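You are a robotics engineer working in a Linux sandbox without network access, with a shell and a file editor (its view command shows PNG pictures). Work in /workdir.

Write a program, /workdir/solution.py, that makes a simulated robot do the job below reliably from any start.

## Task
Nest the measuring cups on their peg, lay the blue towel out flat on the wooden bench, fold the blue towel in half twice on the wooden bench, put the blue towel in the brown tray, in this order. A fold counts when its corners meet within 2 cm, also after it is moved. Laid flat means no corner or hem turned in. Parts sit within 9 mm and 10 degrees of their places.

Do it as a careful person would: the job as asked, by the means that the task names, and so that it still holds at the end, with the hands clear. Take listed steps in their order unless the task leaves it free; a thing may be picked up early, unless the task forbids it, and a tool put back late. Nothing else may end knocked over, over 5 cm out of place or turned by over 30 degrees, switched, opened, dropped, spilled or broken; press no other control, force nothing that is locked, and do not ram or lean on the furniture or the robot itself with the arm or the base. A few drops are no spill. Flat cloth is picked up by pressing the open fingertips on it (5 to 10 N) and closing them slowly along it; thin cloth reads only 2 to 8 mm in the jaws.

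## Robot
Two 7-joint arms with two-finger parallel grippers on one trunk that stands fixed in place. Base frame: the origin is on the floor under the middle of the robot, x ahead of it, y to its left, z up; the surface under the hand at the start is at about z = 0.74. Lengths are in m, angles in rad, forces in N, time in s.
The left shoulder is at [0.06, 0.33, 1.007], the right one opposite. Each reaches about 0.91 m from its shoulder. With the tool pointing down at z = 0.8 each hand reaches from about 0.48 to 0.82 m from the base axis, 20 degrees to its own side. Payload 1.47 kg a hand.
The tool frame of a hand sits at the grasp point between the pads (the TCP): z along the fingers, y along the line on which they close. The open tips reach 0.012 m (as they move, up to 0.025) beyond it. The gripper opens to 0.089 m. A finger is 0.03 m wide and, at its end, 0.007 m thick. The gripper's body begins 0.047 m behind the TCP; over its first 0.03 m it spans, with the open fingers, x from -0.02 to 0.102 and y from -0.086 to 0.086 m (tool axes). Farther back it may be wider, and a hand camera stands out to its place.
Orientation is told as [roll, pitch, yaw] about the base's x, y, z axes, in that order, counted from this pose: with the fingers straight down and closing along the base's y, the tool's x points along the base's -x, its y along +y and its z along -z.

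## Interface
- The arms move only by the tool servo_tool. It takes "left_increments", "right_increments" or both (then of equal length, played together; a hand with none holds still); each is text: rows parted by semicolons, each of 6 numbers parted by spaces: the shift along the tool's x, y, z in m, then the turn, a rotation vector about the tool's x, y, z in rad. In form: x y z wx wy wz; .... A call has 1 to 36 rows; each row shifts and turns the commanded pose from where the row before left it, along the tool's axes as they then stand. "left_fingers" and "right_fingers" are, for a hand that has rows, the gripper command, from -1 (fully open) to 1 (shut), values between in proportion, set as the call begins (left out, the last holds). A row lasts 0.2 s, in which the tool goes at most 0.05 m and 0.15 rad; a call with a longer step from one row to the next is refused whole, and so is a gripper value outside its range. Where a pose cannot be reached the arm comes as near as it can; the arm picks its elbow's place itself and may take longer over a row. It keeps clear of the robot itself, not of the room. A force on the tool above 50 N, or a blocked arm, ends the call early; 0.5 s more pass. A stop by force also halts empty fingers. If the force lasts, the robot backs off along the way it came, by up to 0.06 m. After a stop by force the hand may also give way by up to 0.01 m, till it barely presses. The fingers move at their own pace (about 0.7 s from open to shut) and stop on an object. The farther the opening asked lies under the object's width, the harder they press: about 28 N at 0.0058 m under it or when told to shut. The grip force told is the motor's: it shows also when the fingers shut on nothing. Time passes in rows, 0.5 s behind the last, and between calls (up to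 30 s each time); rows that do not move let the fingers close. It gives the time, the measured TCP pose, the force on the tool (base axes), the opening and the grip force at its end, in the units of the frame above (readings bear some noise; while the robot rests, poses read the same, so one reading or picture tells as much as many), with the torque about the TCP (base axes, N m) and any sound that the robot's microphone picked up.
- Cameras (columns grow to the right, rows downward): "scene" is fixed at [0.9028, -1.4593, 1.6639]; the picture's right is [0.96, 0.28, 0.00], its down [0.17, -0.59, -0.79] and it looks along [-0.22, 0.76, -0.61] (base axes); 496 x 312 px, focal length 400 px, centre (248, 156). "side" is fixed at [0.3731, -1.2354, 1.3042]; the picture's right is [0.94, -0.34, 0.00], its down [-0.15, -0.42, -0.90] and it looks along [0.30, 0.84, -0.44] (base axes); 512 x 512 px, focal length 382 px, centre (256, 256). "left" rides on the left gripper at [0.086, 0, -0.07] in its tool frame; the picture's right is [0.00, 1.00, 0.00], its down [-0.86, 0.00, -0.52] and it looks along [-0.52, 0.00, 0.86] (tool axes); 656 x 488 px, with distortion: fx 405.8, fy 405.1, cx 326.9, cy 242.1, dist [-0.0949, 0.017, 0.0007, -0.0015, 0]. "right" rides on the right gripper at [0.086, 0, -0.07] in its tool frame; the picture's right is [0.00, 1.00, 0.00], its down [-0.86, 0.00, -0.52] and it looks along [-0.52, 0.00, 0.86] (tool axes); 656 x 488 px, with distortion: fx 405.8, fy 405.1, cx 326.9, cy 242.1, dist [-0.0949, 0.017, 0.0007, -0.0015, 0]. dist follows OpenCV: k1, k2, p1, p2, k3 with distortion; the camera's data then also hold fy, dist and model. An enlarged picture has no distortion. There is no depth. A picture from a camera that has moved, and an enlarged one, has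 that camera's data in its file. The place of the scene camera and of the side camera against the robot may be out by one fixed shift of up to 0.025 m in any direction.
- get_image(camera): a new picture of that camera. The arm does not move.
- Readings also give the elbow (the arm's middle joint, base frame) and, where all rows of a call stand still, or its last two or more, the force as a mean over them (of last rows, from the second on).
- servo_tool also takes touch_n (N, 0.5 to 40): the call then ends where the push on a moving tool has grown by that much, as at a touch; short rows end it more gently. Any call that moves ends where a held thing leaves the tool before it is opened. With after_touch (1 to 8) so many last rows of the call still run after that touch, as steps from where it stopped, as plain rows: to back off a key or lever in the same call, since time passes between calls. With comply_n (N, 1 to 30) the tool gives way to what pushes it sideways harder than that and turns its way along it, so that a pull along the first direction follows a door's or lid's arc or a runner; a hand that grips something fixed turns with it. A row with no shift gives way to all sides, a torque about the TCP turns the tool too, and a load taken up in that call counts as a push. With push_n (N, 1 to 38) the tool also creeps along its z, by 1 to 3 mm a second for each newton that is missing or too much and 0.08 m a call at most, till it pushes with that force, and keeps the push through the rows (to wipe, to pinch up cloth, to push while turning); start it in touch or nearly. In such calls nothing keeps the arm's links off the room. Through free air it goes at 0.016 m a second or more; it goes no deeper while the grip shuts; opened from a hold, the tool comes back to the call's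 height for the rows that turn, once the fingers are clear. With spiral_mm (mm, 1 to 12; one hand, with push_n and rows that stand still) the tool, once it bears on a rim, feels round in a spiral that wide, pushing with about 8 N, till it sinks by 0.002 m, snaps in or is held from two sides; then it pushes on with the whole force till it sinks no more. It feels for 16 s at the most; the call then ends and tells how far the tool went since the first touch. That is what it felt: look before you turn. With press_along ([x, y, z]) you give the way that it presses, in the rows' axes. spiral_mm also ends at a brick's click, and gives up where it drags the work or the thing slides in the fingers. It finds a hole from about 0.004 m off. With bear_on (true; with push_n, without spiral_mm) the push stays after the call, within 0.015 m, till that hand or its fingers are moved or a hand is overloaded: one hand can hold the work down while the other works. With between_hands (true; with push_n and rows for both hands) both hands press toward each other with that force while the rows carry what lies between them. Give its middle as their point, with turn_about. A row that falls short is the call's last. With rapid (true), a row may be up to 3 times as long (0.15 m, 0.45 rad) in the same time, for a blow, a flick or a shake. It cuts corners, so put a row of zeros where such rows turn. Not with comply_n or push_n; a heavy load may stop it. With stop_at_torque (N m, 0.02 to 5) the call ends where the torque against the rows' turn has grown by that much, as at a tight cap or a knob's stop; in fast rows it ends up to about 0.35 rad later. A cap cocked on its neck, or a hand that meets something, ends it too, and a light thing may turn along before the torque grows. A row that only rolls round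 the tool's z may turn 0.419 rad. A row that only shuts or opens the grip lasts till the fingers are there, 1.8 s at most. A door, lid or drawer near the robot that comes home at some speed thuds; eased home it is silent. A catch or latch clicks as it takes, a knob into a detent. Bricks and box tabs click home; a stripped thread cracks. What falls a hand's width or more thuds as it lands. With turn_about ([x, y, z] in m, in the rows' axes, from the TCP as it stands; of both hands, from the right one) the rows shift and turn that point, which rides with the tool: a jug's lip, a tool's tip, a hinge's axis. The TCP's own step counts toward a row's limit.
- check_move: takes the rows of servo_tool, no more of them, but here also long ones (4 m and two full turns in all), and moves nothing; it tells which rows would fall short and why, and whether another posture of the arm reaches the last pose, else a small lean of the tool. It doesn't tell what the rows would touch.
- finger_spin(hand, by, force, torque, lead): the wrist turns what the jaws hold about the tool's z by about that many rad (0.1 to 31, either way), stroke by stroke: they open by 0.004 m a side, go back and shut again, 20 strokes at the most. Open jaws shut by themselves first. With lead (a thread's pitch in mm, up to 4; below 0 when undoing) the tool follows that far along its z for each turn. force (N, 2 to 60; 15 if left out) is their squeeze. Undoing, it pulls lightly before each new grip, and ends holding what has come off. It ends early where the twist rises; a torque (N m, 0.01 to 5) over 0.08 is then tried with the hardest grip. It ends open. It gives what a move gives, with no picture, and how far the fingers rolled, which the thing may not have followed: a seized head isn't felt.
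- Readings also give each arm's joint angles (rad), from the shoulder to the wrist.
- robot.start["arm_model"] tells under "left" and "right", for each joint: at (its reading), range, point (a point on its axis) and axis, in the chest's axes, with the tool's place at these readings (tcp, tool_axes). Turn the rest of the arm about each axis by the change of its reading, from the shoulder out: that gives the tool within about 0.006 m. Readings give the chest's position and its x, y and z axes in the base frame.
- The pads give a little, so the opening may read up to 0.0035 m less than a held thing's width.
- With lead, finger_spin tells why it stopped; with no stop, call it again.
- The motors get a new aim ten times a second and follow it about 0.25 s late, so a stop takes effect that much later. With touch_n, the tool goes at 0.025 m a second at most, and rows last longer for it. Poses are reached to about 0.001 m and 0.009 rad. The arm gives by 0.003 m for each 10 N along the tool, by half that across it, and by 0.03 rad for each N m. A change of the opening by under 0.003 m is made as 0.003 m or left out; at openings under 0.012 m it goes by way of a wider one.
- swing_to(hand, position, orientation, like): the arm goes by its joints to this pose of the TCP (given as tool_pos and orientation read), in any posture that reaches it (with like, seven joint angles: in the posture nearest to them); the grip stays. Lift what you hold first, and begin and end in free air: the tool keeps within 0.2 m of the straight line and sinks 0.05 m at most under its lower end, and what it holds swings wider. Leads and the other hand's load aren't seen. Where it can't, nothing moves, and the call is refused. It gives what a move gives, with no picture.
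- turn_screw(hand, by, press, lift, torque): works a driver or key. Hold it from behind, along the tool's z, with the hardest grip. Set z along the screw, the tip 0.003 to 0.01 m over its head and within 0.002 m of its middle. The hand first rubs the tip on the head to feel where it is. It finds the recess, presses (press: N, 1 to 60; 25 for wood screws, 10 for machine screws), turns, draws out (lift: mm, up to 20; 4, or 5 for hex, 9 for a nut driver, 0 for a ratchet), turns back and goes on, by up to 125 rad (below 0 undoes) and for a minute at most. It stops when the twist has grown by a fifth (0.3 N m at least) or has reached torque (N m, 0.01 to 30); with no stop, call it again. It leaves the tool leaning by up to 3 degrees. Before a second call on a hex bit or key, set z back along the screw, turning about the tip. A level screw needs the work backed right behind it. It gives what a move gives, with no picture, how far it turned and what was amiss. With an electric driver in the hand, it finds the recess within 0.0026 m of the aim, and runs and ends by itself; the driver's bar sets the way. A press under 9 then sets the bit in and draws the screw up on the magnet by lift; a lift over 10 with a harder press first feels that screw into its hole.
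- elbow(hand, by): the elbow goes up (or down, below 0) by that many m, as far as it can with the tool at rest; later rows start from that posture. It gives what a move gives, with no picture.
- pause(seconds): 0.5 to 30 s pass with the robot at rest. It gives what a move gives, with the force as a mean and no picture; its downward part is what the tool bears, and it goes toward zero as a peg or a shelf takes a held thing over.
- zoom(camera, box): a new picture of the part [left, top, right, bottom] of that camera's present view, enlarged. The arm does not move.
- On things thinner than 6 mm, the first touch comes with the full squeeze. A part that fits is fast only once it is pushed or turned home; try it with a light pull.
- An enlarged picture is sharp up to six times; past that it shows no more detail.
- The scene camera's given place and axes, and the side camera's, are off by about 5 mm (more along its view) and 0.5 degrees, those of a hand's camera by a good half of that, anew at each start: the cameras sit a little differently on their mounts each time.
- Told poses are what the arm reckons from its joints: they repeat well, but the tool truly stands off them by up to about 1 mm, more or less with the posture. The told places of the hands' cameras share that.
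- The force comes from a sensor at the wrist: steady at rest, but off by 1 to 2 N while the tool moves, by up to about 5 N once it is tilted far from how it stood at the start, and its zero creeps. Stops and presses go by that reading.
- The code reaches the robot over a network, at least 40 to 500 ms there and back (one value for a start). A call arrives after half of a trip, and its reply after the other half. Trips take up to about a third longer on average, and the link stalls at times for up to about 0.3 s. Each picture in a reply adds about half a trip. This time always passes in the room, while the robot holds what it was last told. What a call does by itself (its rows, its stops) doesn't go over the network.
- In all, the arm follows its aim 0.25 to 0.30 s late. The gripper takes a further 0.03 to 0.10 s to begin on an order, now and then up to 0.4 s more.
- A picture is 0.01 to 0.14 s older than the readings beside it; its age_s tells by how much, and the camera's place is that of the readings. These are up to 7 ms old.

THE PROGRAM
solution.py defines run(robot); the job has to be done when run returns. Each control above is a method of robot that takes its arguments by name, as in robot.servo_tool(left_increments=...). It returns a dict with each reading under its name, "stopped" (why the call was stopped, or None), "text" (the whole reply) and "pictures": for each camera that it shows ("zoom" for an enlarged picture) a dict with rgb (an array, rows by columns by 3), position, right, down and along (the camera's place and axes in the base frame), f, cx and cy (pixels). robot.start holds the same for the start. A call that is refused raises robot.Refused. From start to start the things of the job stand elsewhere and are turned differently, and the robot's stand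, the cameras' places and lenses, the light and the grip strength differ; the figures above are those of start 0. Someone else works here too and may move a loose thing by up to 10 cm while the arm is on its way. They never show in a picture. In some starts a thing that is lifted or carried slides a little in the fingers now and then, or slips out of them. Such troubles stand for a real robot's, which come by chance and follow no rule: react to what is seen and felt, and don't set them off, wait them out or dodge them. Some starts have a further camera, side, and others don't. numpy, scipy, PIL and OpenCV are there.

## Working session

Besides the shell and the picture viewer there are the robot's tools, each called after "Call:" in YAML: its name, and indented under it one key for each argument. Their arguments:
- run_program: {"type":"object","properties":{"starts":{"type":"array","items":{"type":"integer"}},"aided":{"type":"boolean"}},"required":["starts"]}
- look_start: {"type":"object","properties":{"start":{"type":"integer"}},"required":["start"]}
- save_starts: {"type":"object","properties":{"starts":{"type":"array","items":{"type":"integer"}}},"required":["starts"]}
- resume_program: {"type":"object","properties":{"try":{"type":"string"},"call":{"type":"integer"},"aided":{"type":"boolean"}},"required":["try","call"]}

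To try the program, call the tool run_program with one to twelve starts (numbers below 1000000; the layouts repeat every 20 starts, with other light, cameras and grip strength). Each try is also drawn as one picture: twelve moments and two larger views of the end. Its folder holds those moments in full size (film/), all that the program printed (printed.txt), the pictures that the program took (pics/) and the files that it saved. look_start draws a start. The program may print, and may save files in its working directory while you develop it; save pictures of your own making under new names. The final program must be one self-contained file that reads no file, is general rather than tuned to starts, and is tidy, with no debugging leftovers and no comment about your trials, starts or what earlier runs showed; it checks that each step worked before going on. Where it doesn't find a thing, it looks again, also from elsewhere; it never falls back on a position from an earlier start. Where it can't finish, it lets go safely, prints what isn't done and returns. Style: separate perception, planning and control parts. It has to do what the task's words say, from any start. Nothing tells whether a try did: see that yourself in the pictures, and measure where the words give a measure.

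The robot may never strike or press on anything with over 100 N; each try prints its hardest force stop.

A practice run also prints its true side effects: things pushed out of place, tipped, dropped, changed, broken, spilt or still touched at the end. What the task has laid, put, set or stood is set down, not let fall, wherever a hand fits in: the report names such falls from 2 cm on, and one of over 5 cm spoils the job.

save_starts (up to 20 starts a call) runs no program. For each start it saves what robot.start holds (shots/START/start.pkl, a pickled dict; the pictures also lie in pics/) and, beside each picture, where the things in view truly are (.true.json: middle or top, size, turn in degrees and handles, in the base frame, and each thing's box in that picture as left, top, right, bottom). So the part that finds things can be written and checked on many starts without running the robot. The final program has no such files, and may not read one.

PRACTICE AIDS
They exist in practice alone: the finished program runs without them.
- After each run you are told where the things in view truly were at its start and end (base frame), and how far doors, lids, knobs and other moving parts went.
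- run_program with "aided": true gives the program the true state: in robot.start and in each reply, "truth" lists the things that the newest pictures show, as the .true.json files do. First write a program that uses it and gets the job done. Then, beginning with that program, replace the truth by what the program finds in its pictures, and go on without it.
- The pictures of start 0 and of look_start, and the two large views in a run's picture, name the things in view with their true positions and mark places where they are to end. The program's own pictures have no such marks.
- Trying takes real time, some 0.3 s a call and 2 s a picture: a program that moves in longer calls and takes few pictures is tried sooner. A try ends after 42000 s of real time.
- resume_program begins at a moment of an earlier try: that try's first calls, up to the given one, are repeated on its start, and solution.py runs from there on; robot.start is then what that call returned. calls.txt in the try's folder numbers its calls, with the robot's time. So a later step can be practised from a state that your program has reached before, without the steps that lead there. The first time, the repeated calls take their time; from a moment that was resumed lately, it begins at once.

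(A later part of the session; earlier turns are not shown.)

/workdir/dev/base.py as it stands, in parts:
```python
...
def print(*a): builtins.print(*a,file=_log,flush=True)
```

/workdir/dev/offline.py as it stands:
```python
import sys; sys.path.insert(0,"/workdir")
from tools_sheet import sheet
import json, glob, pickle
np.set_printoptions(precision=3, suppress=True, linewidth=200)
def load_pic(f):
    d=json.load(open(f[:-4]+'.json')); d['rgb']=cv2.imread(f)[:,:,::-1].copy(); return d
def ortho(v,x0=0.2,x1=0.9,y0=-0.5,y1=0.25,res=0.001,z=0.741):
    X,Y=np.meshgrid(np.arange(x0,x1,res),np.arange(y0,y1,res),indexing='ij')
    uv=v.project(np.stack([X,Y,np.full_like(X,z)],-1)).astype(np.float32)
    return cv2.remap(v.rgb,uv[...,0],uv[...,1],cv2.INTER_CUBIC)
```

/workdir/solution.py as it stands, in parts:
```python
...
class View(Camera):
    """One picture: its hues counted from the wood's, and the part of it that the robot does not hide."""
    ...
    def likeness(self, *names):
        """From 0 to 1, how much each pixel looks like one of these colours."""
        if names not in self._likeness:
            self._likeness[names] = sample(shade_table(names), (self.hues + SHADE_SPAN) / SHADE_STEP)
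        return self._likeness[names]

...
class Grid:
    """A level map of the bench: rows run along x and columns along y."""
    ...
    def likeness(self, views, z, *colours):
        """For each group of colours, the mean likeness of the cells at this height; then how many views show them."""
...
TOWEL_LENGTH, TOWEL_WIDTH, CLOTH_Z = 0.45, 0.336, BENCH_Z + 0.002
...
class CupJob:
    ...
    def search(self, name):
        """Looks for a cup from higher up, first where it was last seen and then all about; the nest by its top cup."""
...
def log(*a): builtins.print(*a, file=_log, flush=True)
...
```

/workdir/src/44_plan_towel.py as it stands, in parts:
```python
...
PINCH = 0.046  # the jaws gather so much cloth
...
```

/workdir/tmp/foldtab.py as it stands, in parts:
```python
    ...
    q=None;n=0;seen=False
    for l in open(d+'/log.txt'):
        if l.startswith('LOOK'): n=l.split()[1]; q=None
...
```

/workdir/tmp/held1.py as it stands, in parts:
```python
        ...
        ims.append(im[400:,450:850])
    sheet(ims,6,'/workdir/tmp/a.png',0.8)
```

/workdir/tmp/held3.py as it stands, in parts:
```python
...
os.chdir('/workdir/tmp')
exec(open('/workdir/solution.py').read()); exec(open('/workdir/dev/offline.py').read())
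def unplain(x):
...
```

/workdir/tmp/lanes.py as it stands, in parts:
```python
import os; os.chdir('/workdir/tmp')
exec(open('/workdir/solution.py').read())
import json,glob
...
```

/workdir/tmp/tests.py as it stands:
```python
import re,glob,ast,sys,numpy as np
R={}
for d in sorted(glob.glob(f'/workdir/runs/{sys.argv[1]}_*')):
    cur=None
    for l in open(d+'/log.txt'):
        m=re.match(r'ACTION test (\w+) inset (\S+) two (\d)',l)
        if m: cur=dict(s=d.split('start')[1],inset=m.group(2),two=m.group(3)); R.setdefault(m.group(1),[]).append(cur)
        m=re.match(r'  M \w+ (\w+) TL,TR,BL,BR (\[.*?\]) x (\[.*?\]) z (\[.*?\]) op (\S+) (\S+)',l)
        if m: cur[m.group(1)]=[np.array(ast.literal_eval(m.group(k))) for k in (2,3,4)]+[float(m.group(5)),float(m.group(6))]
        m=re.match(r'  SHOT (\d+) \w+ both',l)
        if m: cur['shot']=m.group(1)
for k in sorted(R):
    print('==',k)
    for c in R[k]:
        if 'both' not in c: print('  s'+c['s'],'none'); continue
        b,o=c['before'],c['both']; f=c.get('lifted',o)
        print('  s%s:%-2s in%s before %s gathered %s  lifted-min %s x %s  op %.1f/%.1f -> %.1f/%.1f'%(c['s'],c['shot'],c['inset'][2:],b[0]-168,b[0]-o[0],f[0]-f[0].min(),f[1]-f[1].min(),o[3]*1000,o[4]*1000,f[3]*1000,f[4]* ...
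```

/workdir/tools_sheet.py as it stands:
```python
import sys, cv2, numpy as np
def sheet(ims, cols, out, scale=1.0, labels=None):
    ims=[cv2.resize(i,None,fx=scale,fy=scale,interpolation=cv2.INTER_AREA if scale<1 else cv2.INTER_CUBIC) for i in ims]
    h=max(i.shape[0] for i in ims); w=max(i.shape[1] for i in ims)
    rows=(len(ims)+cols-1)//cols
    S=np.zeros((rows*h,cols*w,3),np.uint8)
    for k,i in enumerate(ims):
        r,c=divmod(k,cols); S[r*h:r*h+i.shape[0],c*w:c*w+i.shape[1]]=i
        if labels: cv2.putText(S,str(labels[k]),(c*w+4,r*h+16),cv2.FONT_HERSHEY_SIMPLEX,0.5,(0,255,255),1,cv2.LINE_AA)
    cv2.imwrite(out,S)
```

```bash
cd /workdir && cat > tmp/reach_check.py <<'E'
import os,sys; os.chdir('/workdir/tmp')
exec(open('/workdir/solution.py').read()); exec(open('/workdir/dev/offline.py').read())
import re,ast
ims=[];lab=[]
for d in sorted(glob.glob('/workdir/runs/038_start*')+glob.glob('/workdir/runs/035_start*')):
    L=open(d+'/log.txt').read().split('\n'); files=sorted(f for f in glob.glob(d+'/pics/*_scene.png') if not os.path.basename(f).startswith('000'))
    sc=[l for l in L if l.startswith('SCENE')][0]; edge=float(sc.split()[2]); y=float(sc[sc.index('[')+1:sc.index(']')].split()[1])
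    k=0
    for i,l in enumerate(L):
        if 'get_image scene' in l:
            k+=1
            m=re.search(r'top ([\d.]+) (\[\[.*\]\])',L[i+1])
            if m and float(m.group(1))<0.83:
                K=np.array(ast.literal_eval(m.group(2)))
                if K[:,0].min()>edge+0.0: continue
                v=View(load_pic(files[k-1]))
                g=Grid(0.005,(edge,y-0.2),(edge+0.5,y+0.2)); blue,count=g.likeness([v],CLOTH_Z,('blue',))
                rows=(blue>0.6).sum(1)*0.005
                far=np.flatnonzero(rows>0.1)
                print(d[14:],k,'true far',np.round(np.sort(K[:,0])[2:]-edge,2),'seen far %.3f'%(far.max()*0.005 if len(far) else 0),'area>0.22: %.0f cm2'%(rows[44:].sum()*50),'wood',v.wood)
                if len(ims)<24 and (not lab or lab[-1]!=d[14:]): ims.append(np.ascontiguousarray(np.where((v.likeness('blue')>0.6)[...,None],(0,0,255),v.rgb[:,:,::-1]).astype(np.uint8))); lab.append(d[14:])
sheet(ims,5,'/workdir/tmp/a.png',0.55,lab)
E
python3 tmp/reach_check.py
```

```text
035_start0 4 true far [0.33 0.34] seen far 0.335 area>0.22: 78 cm2 wood [ 0.198 -0.4  ]
035_start0 8 true far [0.32 0.34] seen far 0.325 area>0.22: 110 cm2 wood [ 0.199 -0.4  ]
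035_start0 10 true far [0.28 0.36] seen far 0.000 area>0.22: 46 cm2 wood [ 0.2   -0.403]
035_start1 6 true far [0.32 0.34] seen far 0.320 area>0.22: 106 cm2 wood [ 0.128 -0.339]
035_start1 8 true far [0.32 0.33] seen far 0.345 area>0.22: 94 cm2 wood [ 0.129 -0.342]
035_start1 11 true far [0.32 0.32] seen far 0.330 area>0.22: 75 cm2 wood [ 0.128 -0.34 ]
035_start11 4 true far [0.31 0.34] seen far 0.320 area>0.22: 128 cm2 wood [ 0.155 -0.37 ]
035_start11 6 true far [0.33 0.33] seen far 0.325 area>0.22: 130 cm2 wood [ 0.155 -0.37 ]
035_start11 11 true far [0.34 0.35] seen far 0.345 area>0.22: 110 cm2 wood [ 0.155 -0.37 ]
035_start12 5 true far [0.34 0.35] seen far 0.330 area>0.22: 111 cm2 wood [ 0.149 -0.345]
035_start12 8 true far [0.34 0.36] seen far 0.350 area>0.22: 98 cm2 wood [ 0.149 -0.345]
035_start14 9 true far [0.34 0.35] seen far 0.350 area>0.22: 81 cm2 wood [ 0.147 -0.375]
035_start14 11 true far [0.34 0.35] seen far 0.345 area>0.22: 82 cm2 wood [ 0.147 -0.375]
035_start16 5 true far [0.34 0.36] seen far 0.355 area>0.22: 109 cm2 wood [ 0.192 -0.415]
035_start16 9 true far [0.34 0.34] seen far 0.350 area>0.22: 104 cm2 wood [ 0.191 -0.414]
035_start16 11 true far [0.34 0.36] seen far 0.360 area>0.22: 133 cm2 wood [ 0.191 -0.414]
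035_start17 4 true far [0.33 0.35] seen far 0.320 area>0.22: 91 cm2 wood [ 0.182 -0.425]
035_start19 3 true far [0.32 0.33] seen far 0.330 area>0.22: 73 cm2 wood [ 0.153 -0.34 ]
035_start2 4 true far [0.32 0.36] seen far 0.350 area>0.22: 106 cm2 wood [ 0.153 -0.363]
035_start5 8 true far [0.32 0.34] seen far 0.320 area>0.22: 99 cm2 wood [ 0.02  -0.358]
035_start5 10 true far [0.34 0.36] seen far 0.335 area>0.22: 99 cm2 wood [ 0.019 -0.358]
035_start6 4 true far [0.35 0.36] seen far 0.345 area>0.22: 58 cm2 wood [ 0.181 -0.362]
035_start6 9 true far [0.33 0.36] seen far 0.325 area>0.22: 91 cm2 wood [ 0.182 -0.362]
035_start6 11 true far [0.33 0.36] seen far 0.325 area>0.22: 95 cm2 wood [ 0.18  -0.361]
035_start7 4 true far [0.35 0.36] seen far 0.325 area>0.22: 89 cm2 wood [ 0.18  -0.368]
038_start20 6 true far [0.33 0.38] seen far 0.365 area>0.22: 118 cm2 wood [ 0.167 -0.405]
038_start20 8 true far [0.31 0.32] seen far 0.335 area>0.22: 78 cm2 wood [ 0.167 -0.405]
038_start20 13 true far [0.34 0.36] seen far 0.365 area>0.22: 117 cm2 wood [ 0.167 -0.405]
038_start23 8 true far [0.32 0.33] seen far 0.315 area>0.22: 82 cm2 wood [ 0.146 -0.345]
038_start23 10 true far [0.32 0.33] seen far 0.325 area>0.22: 58 cm2 wood [ 0.147 -0.345]
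038_start23 12 true far [0.32 0.33] seen far 0.310 area>0.22: 83 cm2 wood [ 0.147 -0.345]
038_start23 14 true far [0.33 0.34] seen far 0.330 area>0.22: 64 cm2 wood [ 0.146 -0.342]
038_start24 3 true far [0.23 0.31] seen far 0.275 area>0.22: 28 cm2 wood [ 0.212 -0.466]
038_start24 6 true far [0.32 0.33] seen far 0.300 area>0.22: 92 cm2 wood [ 0.212 -0.464]
038_start24 8 true far [0.32 0.33] seen far 0.305 area>0.22: 99 cm2 wood [ 0.213 -0.464]
038_start24 10 true far [0.33 0.33] seen far 0.310 area>0.22: 109 cm2 wood [ 0.213 -0.465]
038_start24 12 true far [0.33 0.34] seen far 0.310 area>0.22: 118 cm2 wood [ 0.212 -0.464]
038_start24 14 true far [0.33 0.34] seen far 0.310 area>0.22: 116 cm2 wood [ 0.213 -0.464]
038_start24 16 true far [0.29 0.37] seen far 0.285 area>0.22: 95 cm2 wood [ 0.213 -0.466]
038_start26 4 true far [0.35 0.36] seen far 0.370 area>0.22: 172 cm2 wood [ 0.222 -0.469]
038_start28 4 true far [0.34 0.34] seen far 0.320 area>0.22: 95 cm2 wood [ 0.158 -0.414]
038_start29 4 true far [0.35 0.35] seen far 0.335 area>0.22: 79 cm2 wood [ 0.167 -0.395]
038_start30 4 true far [0.35 0.36] seen far 0.340 area>0.22: 55 cm2 wood [ 0.168 -0.38 ]
038_start31 3 true far [0.32 0.33] seen far 0.325 area>0.22: 105 cm2 wood [ 0.164 -0.422]
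038_start31 9 true far [-0.06  0.18] seen far 0.060 area>0.22: 0 cm2 wood [ 0.165 -0.423]
038_start33 4 true far [0.34 0.35] seen far 0.350 area>0.22: 94 cm2 wood [ 0.042 -0.264]
038_start33 6 true far [0.37 0.37] seen far 0.350 area>0.22: 128 cm2 wood [ 0.042 -0.265]
038_start35 4 true far [0.33 0.36] seen far 0.360 area>0.22: 136 cm2 wood [ 0.15  -0.387]
038_start35 8 true far [0.35 0.35] seen far 0.360 area>0.22: 147 cm2 wood [ 0.15  -0.387]
038_start35 12 true far [0.05 0.06] seen far 0.165 area>0.22: 14 cm2 wood [ 0.15  -0.388]
038_start38 6 true far [0.31 0.33] seen far 0.330 area>0.22: 74 cm2 wood [ 0.161 -0.368]
038_start39 5 true far [0.3  0.32] seen far 0.315 area>0.22: 85 cm2 wood [ 0.146 -0.362]
```

View /workdir/tmp/a.png

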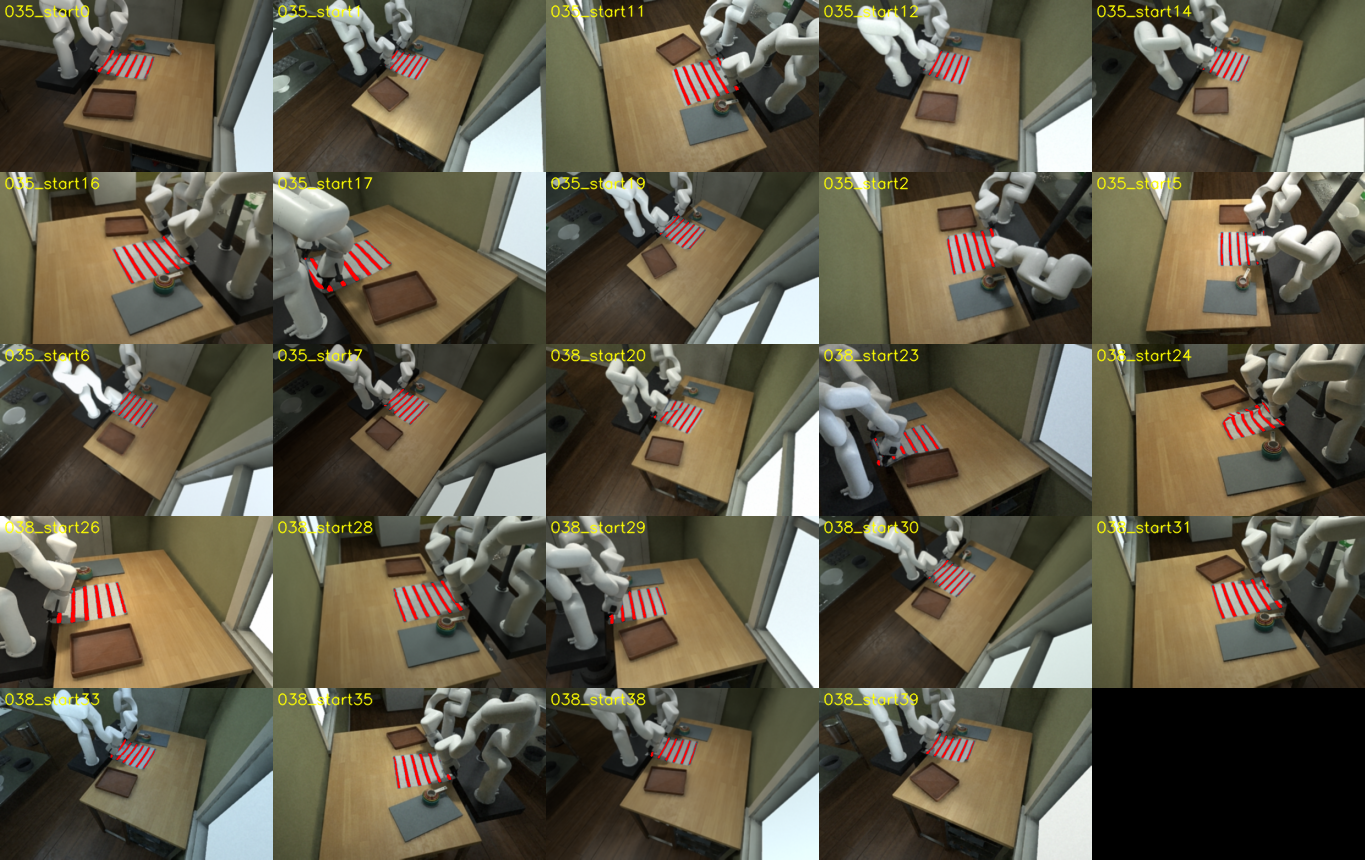

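```bash
cd /workdir && python3 - <<'E'
import glob,re,collections,numpy as np
R=collections.defaultdict(list)
for d in sorted(glob.glob('runs/038_start*')):
    two=1+int(d.split('start')[1])%2; act=''
    for l in open(d+'/log.txt'):
        if l.startswith('ACTION'): act=l.split()[1]; full=l
        if l.startswith('  PINCH {'):
            R[(act,two)]+= [round(float(x)*1000,1) for x in re.findall(r": ([\d.]+)",l)]
        if l.startswith('  CLOSED'): R[('closed'+full.split()[4],two)].append(round(float(l.split()[1])*1000,1))
for k in sorted(R): print(k,len(R[k]),sorted(R[k]))
E
python3 tmp/tests.py 038 | grep "^C\| C \|^H\| H " | head -30
```

```text
('blind', 1) 14 [2.3, 2.8, 2.8, 3.1, 3.2, 3.2, 3.6, 3.7, 3.9, 4.4, 4.8, 5.2, 6.4, 7.2]
('blind', 2) 16 [2.5, 2.7, 2.7, 2.7, 2.7, 2.8, 3.2, 3.2, 3.6, 3.6, 4.1, 4.1, 4.4, 4.8, 6.7, 12.4]
('closed0.012', 1) 19 [2.4, 2.8, 2.8, 3.1, 3.2, 3.6, 4.0, 4.0, 4.0, 4.1, 4.4, 4.4, 4.4, 4.8, 4.8, 5.1, 5.2, 5.6, 5.6]
('closed0.012', 2) 22 [2.4, 3.1, 3.1, 3.2, 3.6, 3.6, 3.6, 3.6, 3.9, 4.0, 4.0, 4.1, 4.1, 4.1, 4.1, 4.4, 4.4, 4.8, 4.8, 4.8, 5.1, 5.3]
('closed0.02', 1) 23 [2.7, 2.8, 3.1, 3.2, 3.6, 4.0, 4.1, 4.4, 4.4, 4.4, 4.4, 4.4, 4.8, 4.8, 5.1, 5.2, 5.2, 5.6, 6.4, 6.4, 6.4, 6.4, 6.4]
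('closed0.02', 2) 15 [0.3, 2.7, 3.6, 4.0, 4.0, 4.0, 4.1, 4.1, 4.1, 4.4, 4.4, 4.4, 4.4, 4.8, 9.2]
('edge', 1) 28 [1.6, 2.0, 2.0, 2.3, 2.4, 2.4, 2.4, 2.4, 2.4, 2.4, 2.4, 2.4, 2.8, 2.8, 2.8, 2.8, 2.8, 2.8, 3.1, 3.1, 3.2, 3.2, 3.7, 3.9, 3.9, 10.3, 10.4, 10.8]
('edge', 2) 16 [2.0, 2.1, 2.3, 2.7, 2.7, 2.7, 2.7, 2.7, 3.2, 3.2, 3.2, 3.6, 3.6, 3.6, 4.8, 11.5]
('fold1', 1) 12 [2.4, 2.4, 2.4, 2.4, 2.4, 2.4, 2.4, 3.1, 3.2, 3.2, 3.2, 3.2]
('fold1', 2) 14 [0.0, 2.7, 2.7, 2.7, 2.7, 2.7, 2.7, 2.7, 2.8, 2.8, 2.8, 3.1, 3.1, 3.2]
('hem', 1) 34 [0.0, 0.0, 1.6, 1.6, 2.0, 2.0, 2.0, 2.1, 2.1, 2.3, 2.3, 2.3, 2.3, 2.4, 2.4, 2.4, 2.4, 2.4, 2.4, 2.4, 2.4, 2.4, 2.4, 2.4, 2.8, 2.8, 2.8, 3.2, 3.2, 3.2, 3.2, 3.9, 4.4, 10.0]
('hem', 2) 24 [2.0, 2.0, 2.0, 2.1, 2.4, 2.4, 2.4, 2.7, 2.7, 2.7, 2.7, 2.7, 2.7, 2.7, 2.7, 2.7, 2.7, 2.8, 2.8, 2.8, 2.8, 2.8, 3.1, 3.1]
```

```bash
cd /workdir && diff -rq src src_bak_038 && echo same; python3 tmp/tests.py 038 | head -12; python3 tmp/tests.py 038 | grep -w "C\|H" | head -30
```

```text
same
== A
  s20:2  in012 before [ 1 -7  0  1] gathered [18 17 17 16]  lifted-min [5 0 4 9] x [3 3 0 0]  op 2.8/5.2 -> 2.8/5.2
  s26:13 in012 before [ -2 -12   1   3] gathered [18 21 19 21]  lifted-min [21  0 26 29] x [19  0 25 26]  op 5.6/12.4 -> 5.6/12.4
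  s28:13 in012 before [-4 -6  6 -3] gathered [32 15 24 15]  lifted-min [ 0 19 20 22] x [ 0  5 19 20]  op 4.4/4.4 -> 4.4/4.4
  s30:2  in012 before [ 0  1  3 -1] gathered [17 17 17 17]  lifted-min [0 2 3 0] x [0 2 0 2]  op 4.8/6.0 -> 4.8/6.0
  s33:11 in02 before [ -1 -21   3  -1] gathered [21 17 21 20]  lifted-min [12  0 20 18] x [ 0  0 13  4]  op 4.0/4.0 -> 4.0/4.0
  s35:17 in02 before [ 1  0  3 -1] gathered [21 32 10 12]  lifted-min [27  0 52 44] x [31  0 41 29]  op 0.3/6.5 -> 0.3/2.4
  s38:7  in012 before [-14   3   6  -3] gathered [26 21 24 17]  lifted-min [ 0 24 24 22] x [0 4 4 7]  op 5.1/4.8 -> 5.1/4.8
  s39:11 in02 before [-4  2  0  0] gathered [24 20 20 19]  lifted-min [ 0 23 25 24] x [ 0 25 13 27]  op 9.2/12.1 -> 9.2/12.1
== B
  s20:5  in02 before [ 1 -7 -2  1] gathered [34 34 31 33]  lifted-min [6 0 6 8] x [1 2 1 0]  op 4.4/4.4 -> 4.4/4.4
  s26:22 in02 before [ 7 -7 -2  4] gathered [32 25 21 22]  lifted-min [ 1  0  5 16] x [10  0 13 16]  op 6.4/4.8 -> 6.4/3.6
== C
== HException ignored on flushing sys.stdout:
BrokenPipeError: [Errno 32] Broken pipe
```

```bash
cd /workdir && for s in 35 20 26 28; do grep -v '^#' runs/038_start$s/log.txt | grep "^LOOK\|ACTION\|PINCH {" | sed -E 's/^LOOK ([0-9]+) call [0-9]+ t=([0-9]+) held \[\] area ([0-9.]+).*/\nL\1 t\2 a\3/; s/ACTION (\w+) ?(\w*).*/\1 \2/; s/  PINCH \{.left.: ([0-9.]+), .right.: ([0-9.]+).*/P \1 \2/' | tr '\n' ' ' | cut -c1-1500; echo; echo; done
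```

```text
 L1 t138 a0.280 blind 0 P 0.0041 0.0044  L2 t186 a0.420 edge  P 0.0048 0.0027  L3 t225 a0.484 hem  P 0.0031 0.002  L4 t266 a0.764 smooth far  L5 t284 a1.010 smooth near  L6 t299 a1.014 fold1  P 0.0031 0.0031  L7 t340 a0.512 test F  L8 t382 a0.389  L9 t402 a0.488 test E  L10 t442 a0.338  L11 t478 a0.338 hem  P 0.002 0.0027  L12 t515 a0.773 smooth far  L13 t532 a1.015 smooth near  L14 t546 a1.016 fold1  P 0.0027 0.0027  L15 t587 a0.513 test D  L16 t631 a0.366  L17 t652 a0.504 test C  L18 t697 a0.353  L19 t733 a0.460 test B  L20 t778 a0.367  L21 t813 a0.476 test A  L22 t859 a0.455  L23 t880 a0.513 test J  L24 t921 a0.419  L25 t941 a0.513 test I  L26 t981 a0.426  L27 t1004 a0.520 test H  L28 t1046 a0.316  L29 t1077 a0.503 test G  L30 t1128 a0.270 carry  


 L1 t135 a0.227 blind 0 P 0.0064 0.0032  L2 t181 a0.430 edge  P 0.0024 0.0028  L3 t223 a0.844 edge  P 0.0024 0.002  L4 t258 a0.746 edge  P 0.0024 0.002  L5 t292 a0.762 hem  P 0.002 0.0024  L6 t328 a0.781 smooth far  L7 t349 a1.014 smooth near  L8 t363 a1.019 hem  P 0.0024 0.0024  L9 t397 a0.707 smooth far  L10 t421 a1.027 smooth near  L11 t435 a1.027 fold1  P 0.0024 0.0032  L12 t476 a0.516 test A  L13 t521 a0.408  L14 t545 a0.515 test B  L15 t592 a0.368  L16 t614 a0.511 test C  L17 t660 a0.346  L18 t698 a0.346 hem  P 0.0024 0.002  L19 t733 a0.771 smooth far  L20 t761 a1.027 smooth near  L21 t777 a1.023 fold1  P 0.0024 0.0024  L22 t812 a0.516 test D  L23 t852 a0.372  L24 t873 a0.519 test E  L25 t919 a0.388  L26 t942 a0.508 test F  L27 t983 a0.383  L28 t1022 a0.493 test G  L29 t1059 a0.443  L30 t1084 a0.517 test H  L31 t1134 a0.266 carry  


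 L1 t163 a0.264 blind 0 P 0.0036 0.0072  L2 t212 a0.459 edge  P 0.0024 0.0024  L3 t253 a0.584 hem  P 0.0024 0.0024  L4 t289 a0.788 smooth far  L5 t312 a1.021 smooth near  L6 t328 a1.022 fold1  P 0.0032 0.0024  L7 t372 a0.517 test C  L8 t420 a0.336  L9 t460 a0.440 test J  L10 t506 a0.315  L11 t530 a0.489 test G  L12 t566 a0.444  L13 t588 a0.512 test D  L14 t634 a0.418  L15 t658 a0.517 test A  L16 t703 a0.431  L17 t727 a0.521 test H  L18 t769 a0.315  L19 t792 a0.512 test E  L20 t837 a0.379  L21 t860 a0.512 test B  L22 t913 a0.384  L23 t935 a0.513 test I  L24 t986 a0.402  L25 t1009 a0.509 test F  L26 t1066 a0.270 carry   L27 t1100 a0.284 


 L1 t154 a0.301 blind 0 P 0.0044 0.0028  L2 t198 a0.447 edge  P 0.0028 0.0028  L3 t238 a0.493 hem  P 0.0032 0.0024  L4 t281 a0.743 smooth far  L5 t301 a1.015 smooth near  L6 t317 a1.017 fold1  P 0.0024 0.0024  L7 t364 a0.515 test G  L8 t406 a0.431  L9 t428 a0.518 test H  L10 t473 a0.322  L11 t496 a0.510 test I  L12 t542 a0.439  L13 t567 a0.510 test J  L14 t620 a0.429  L15 t649 a0.511 test A  L16 t692 a0.403  L17 t717 a0.515 test B  L18 t762 a0.390  L19 t786 a0.518 test C  L20 t832 a0.364  L21 t874 a0.471 test D  L22 t927 a0.426  L23 t951 a0.511 test E  L24 t1005 a0.372  L25 t1040 a0.483 test F  L26 t1108 a0.278 carry   L27 t1139 a0.273 
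```

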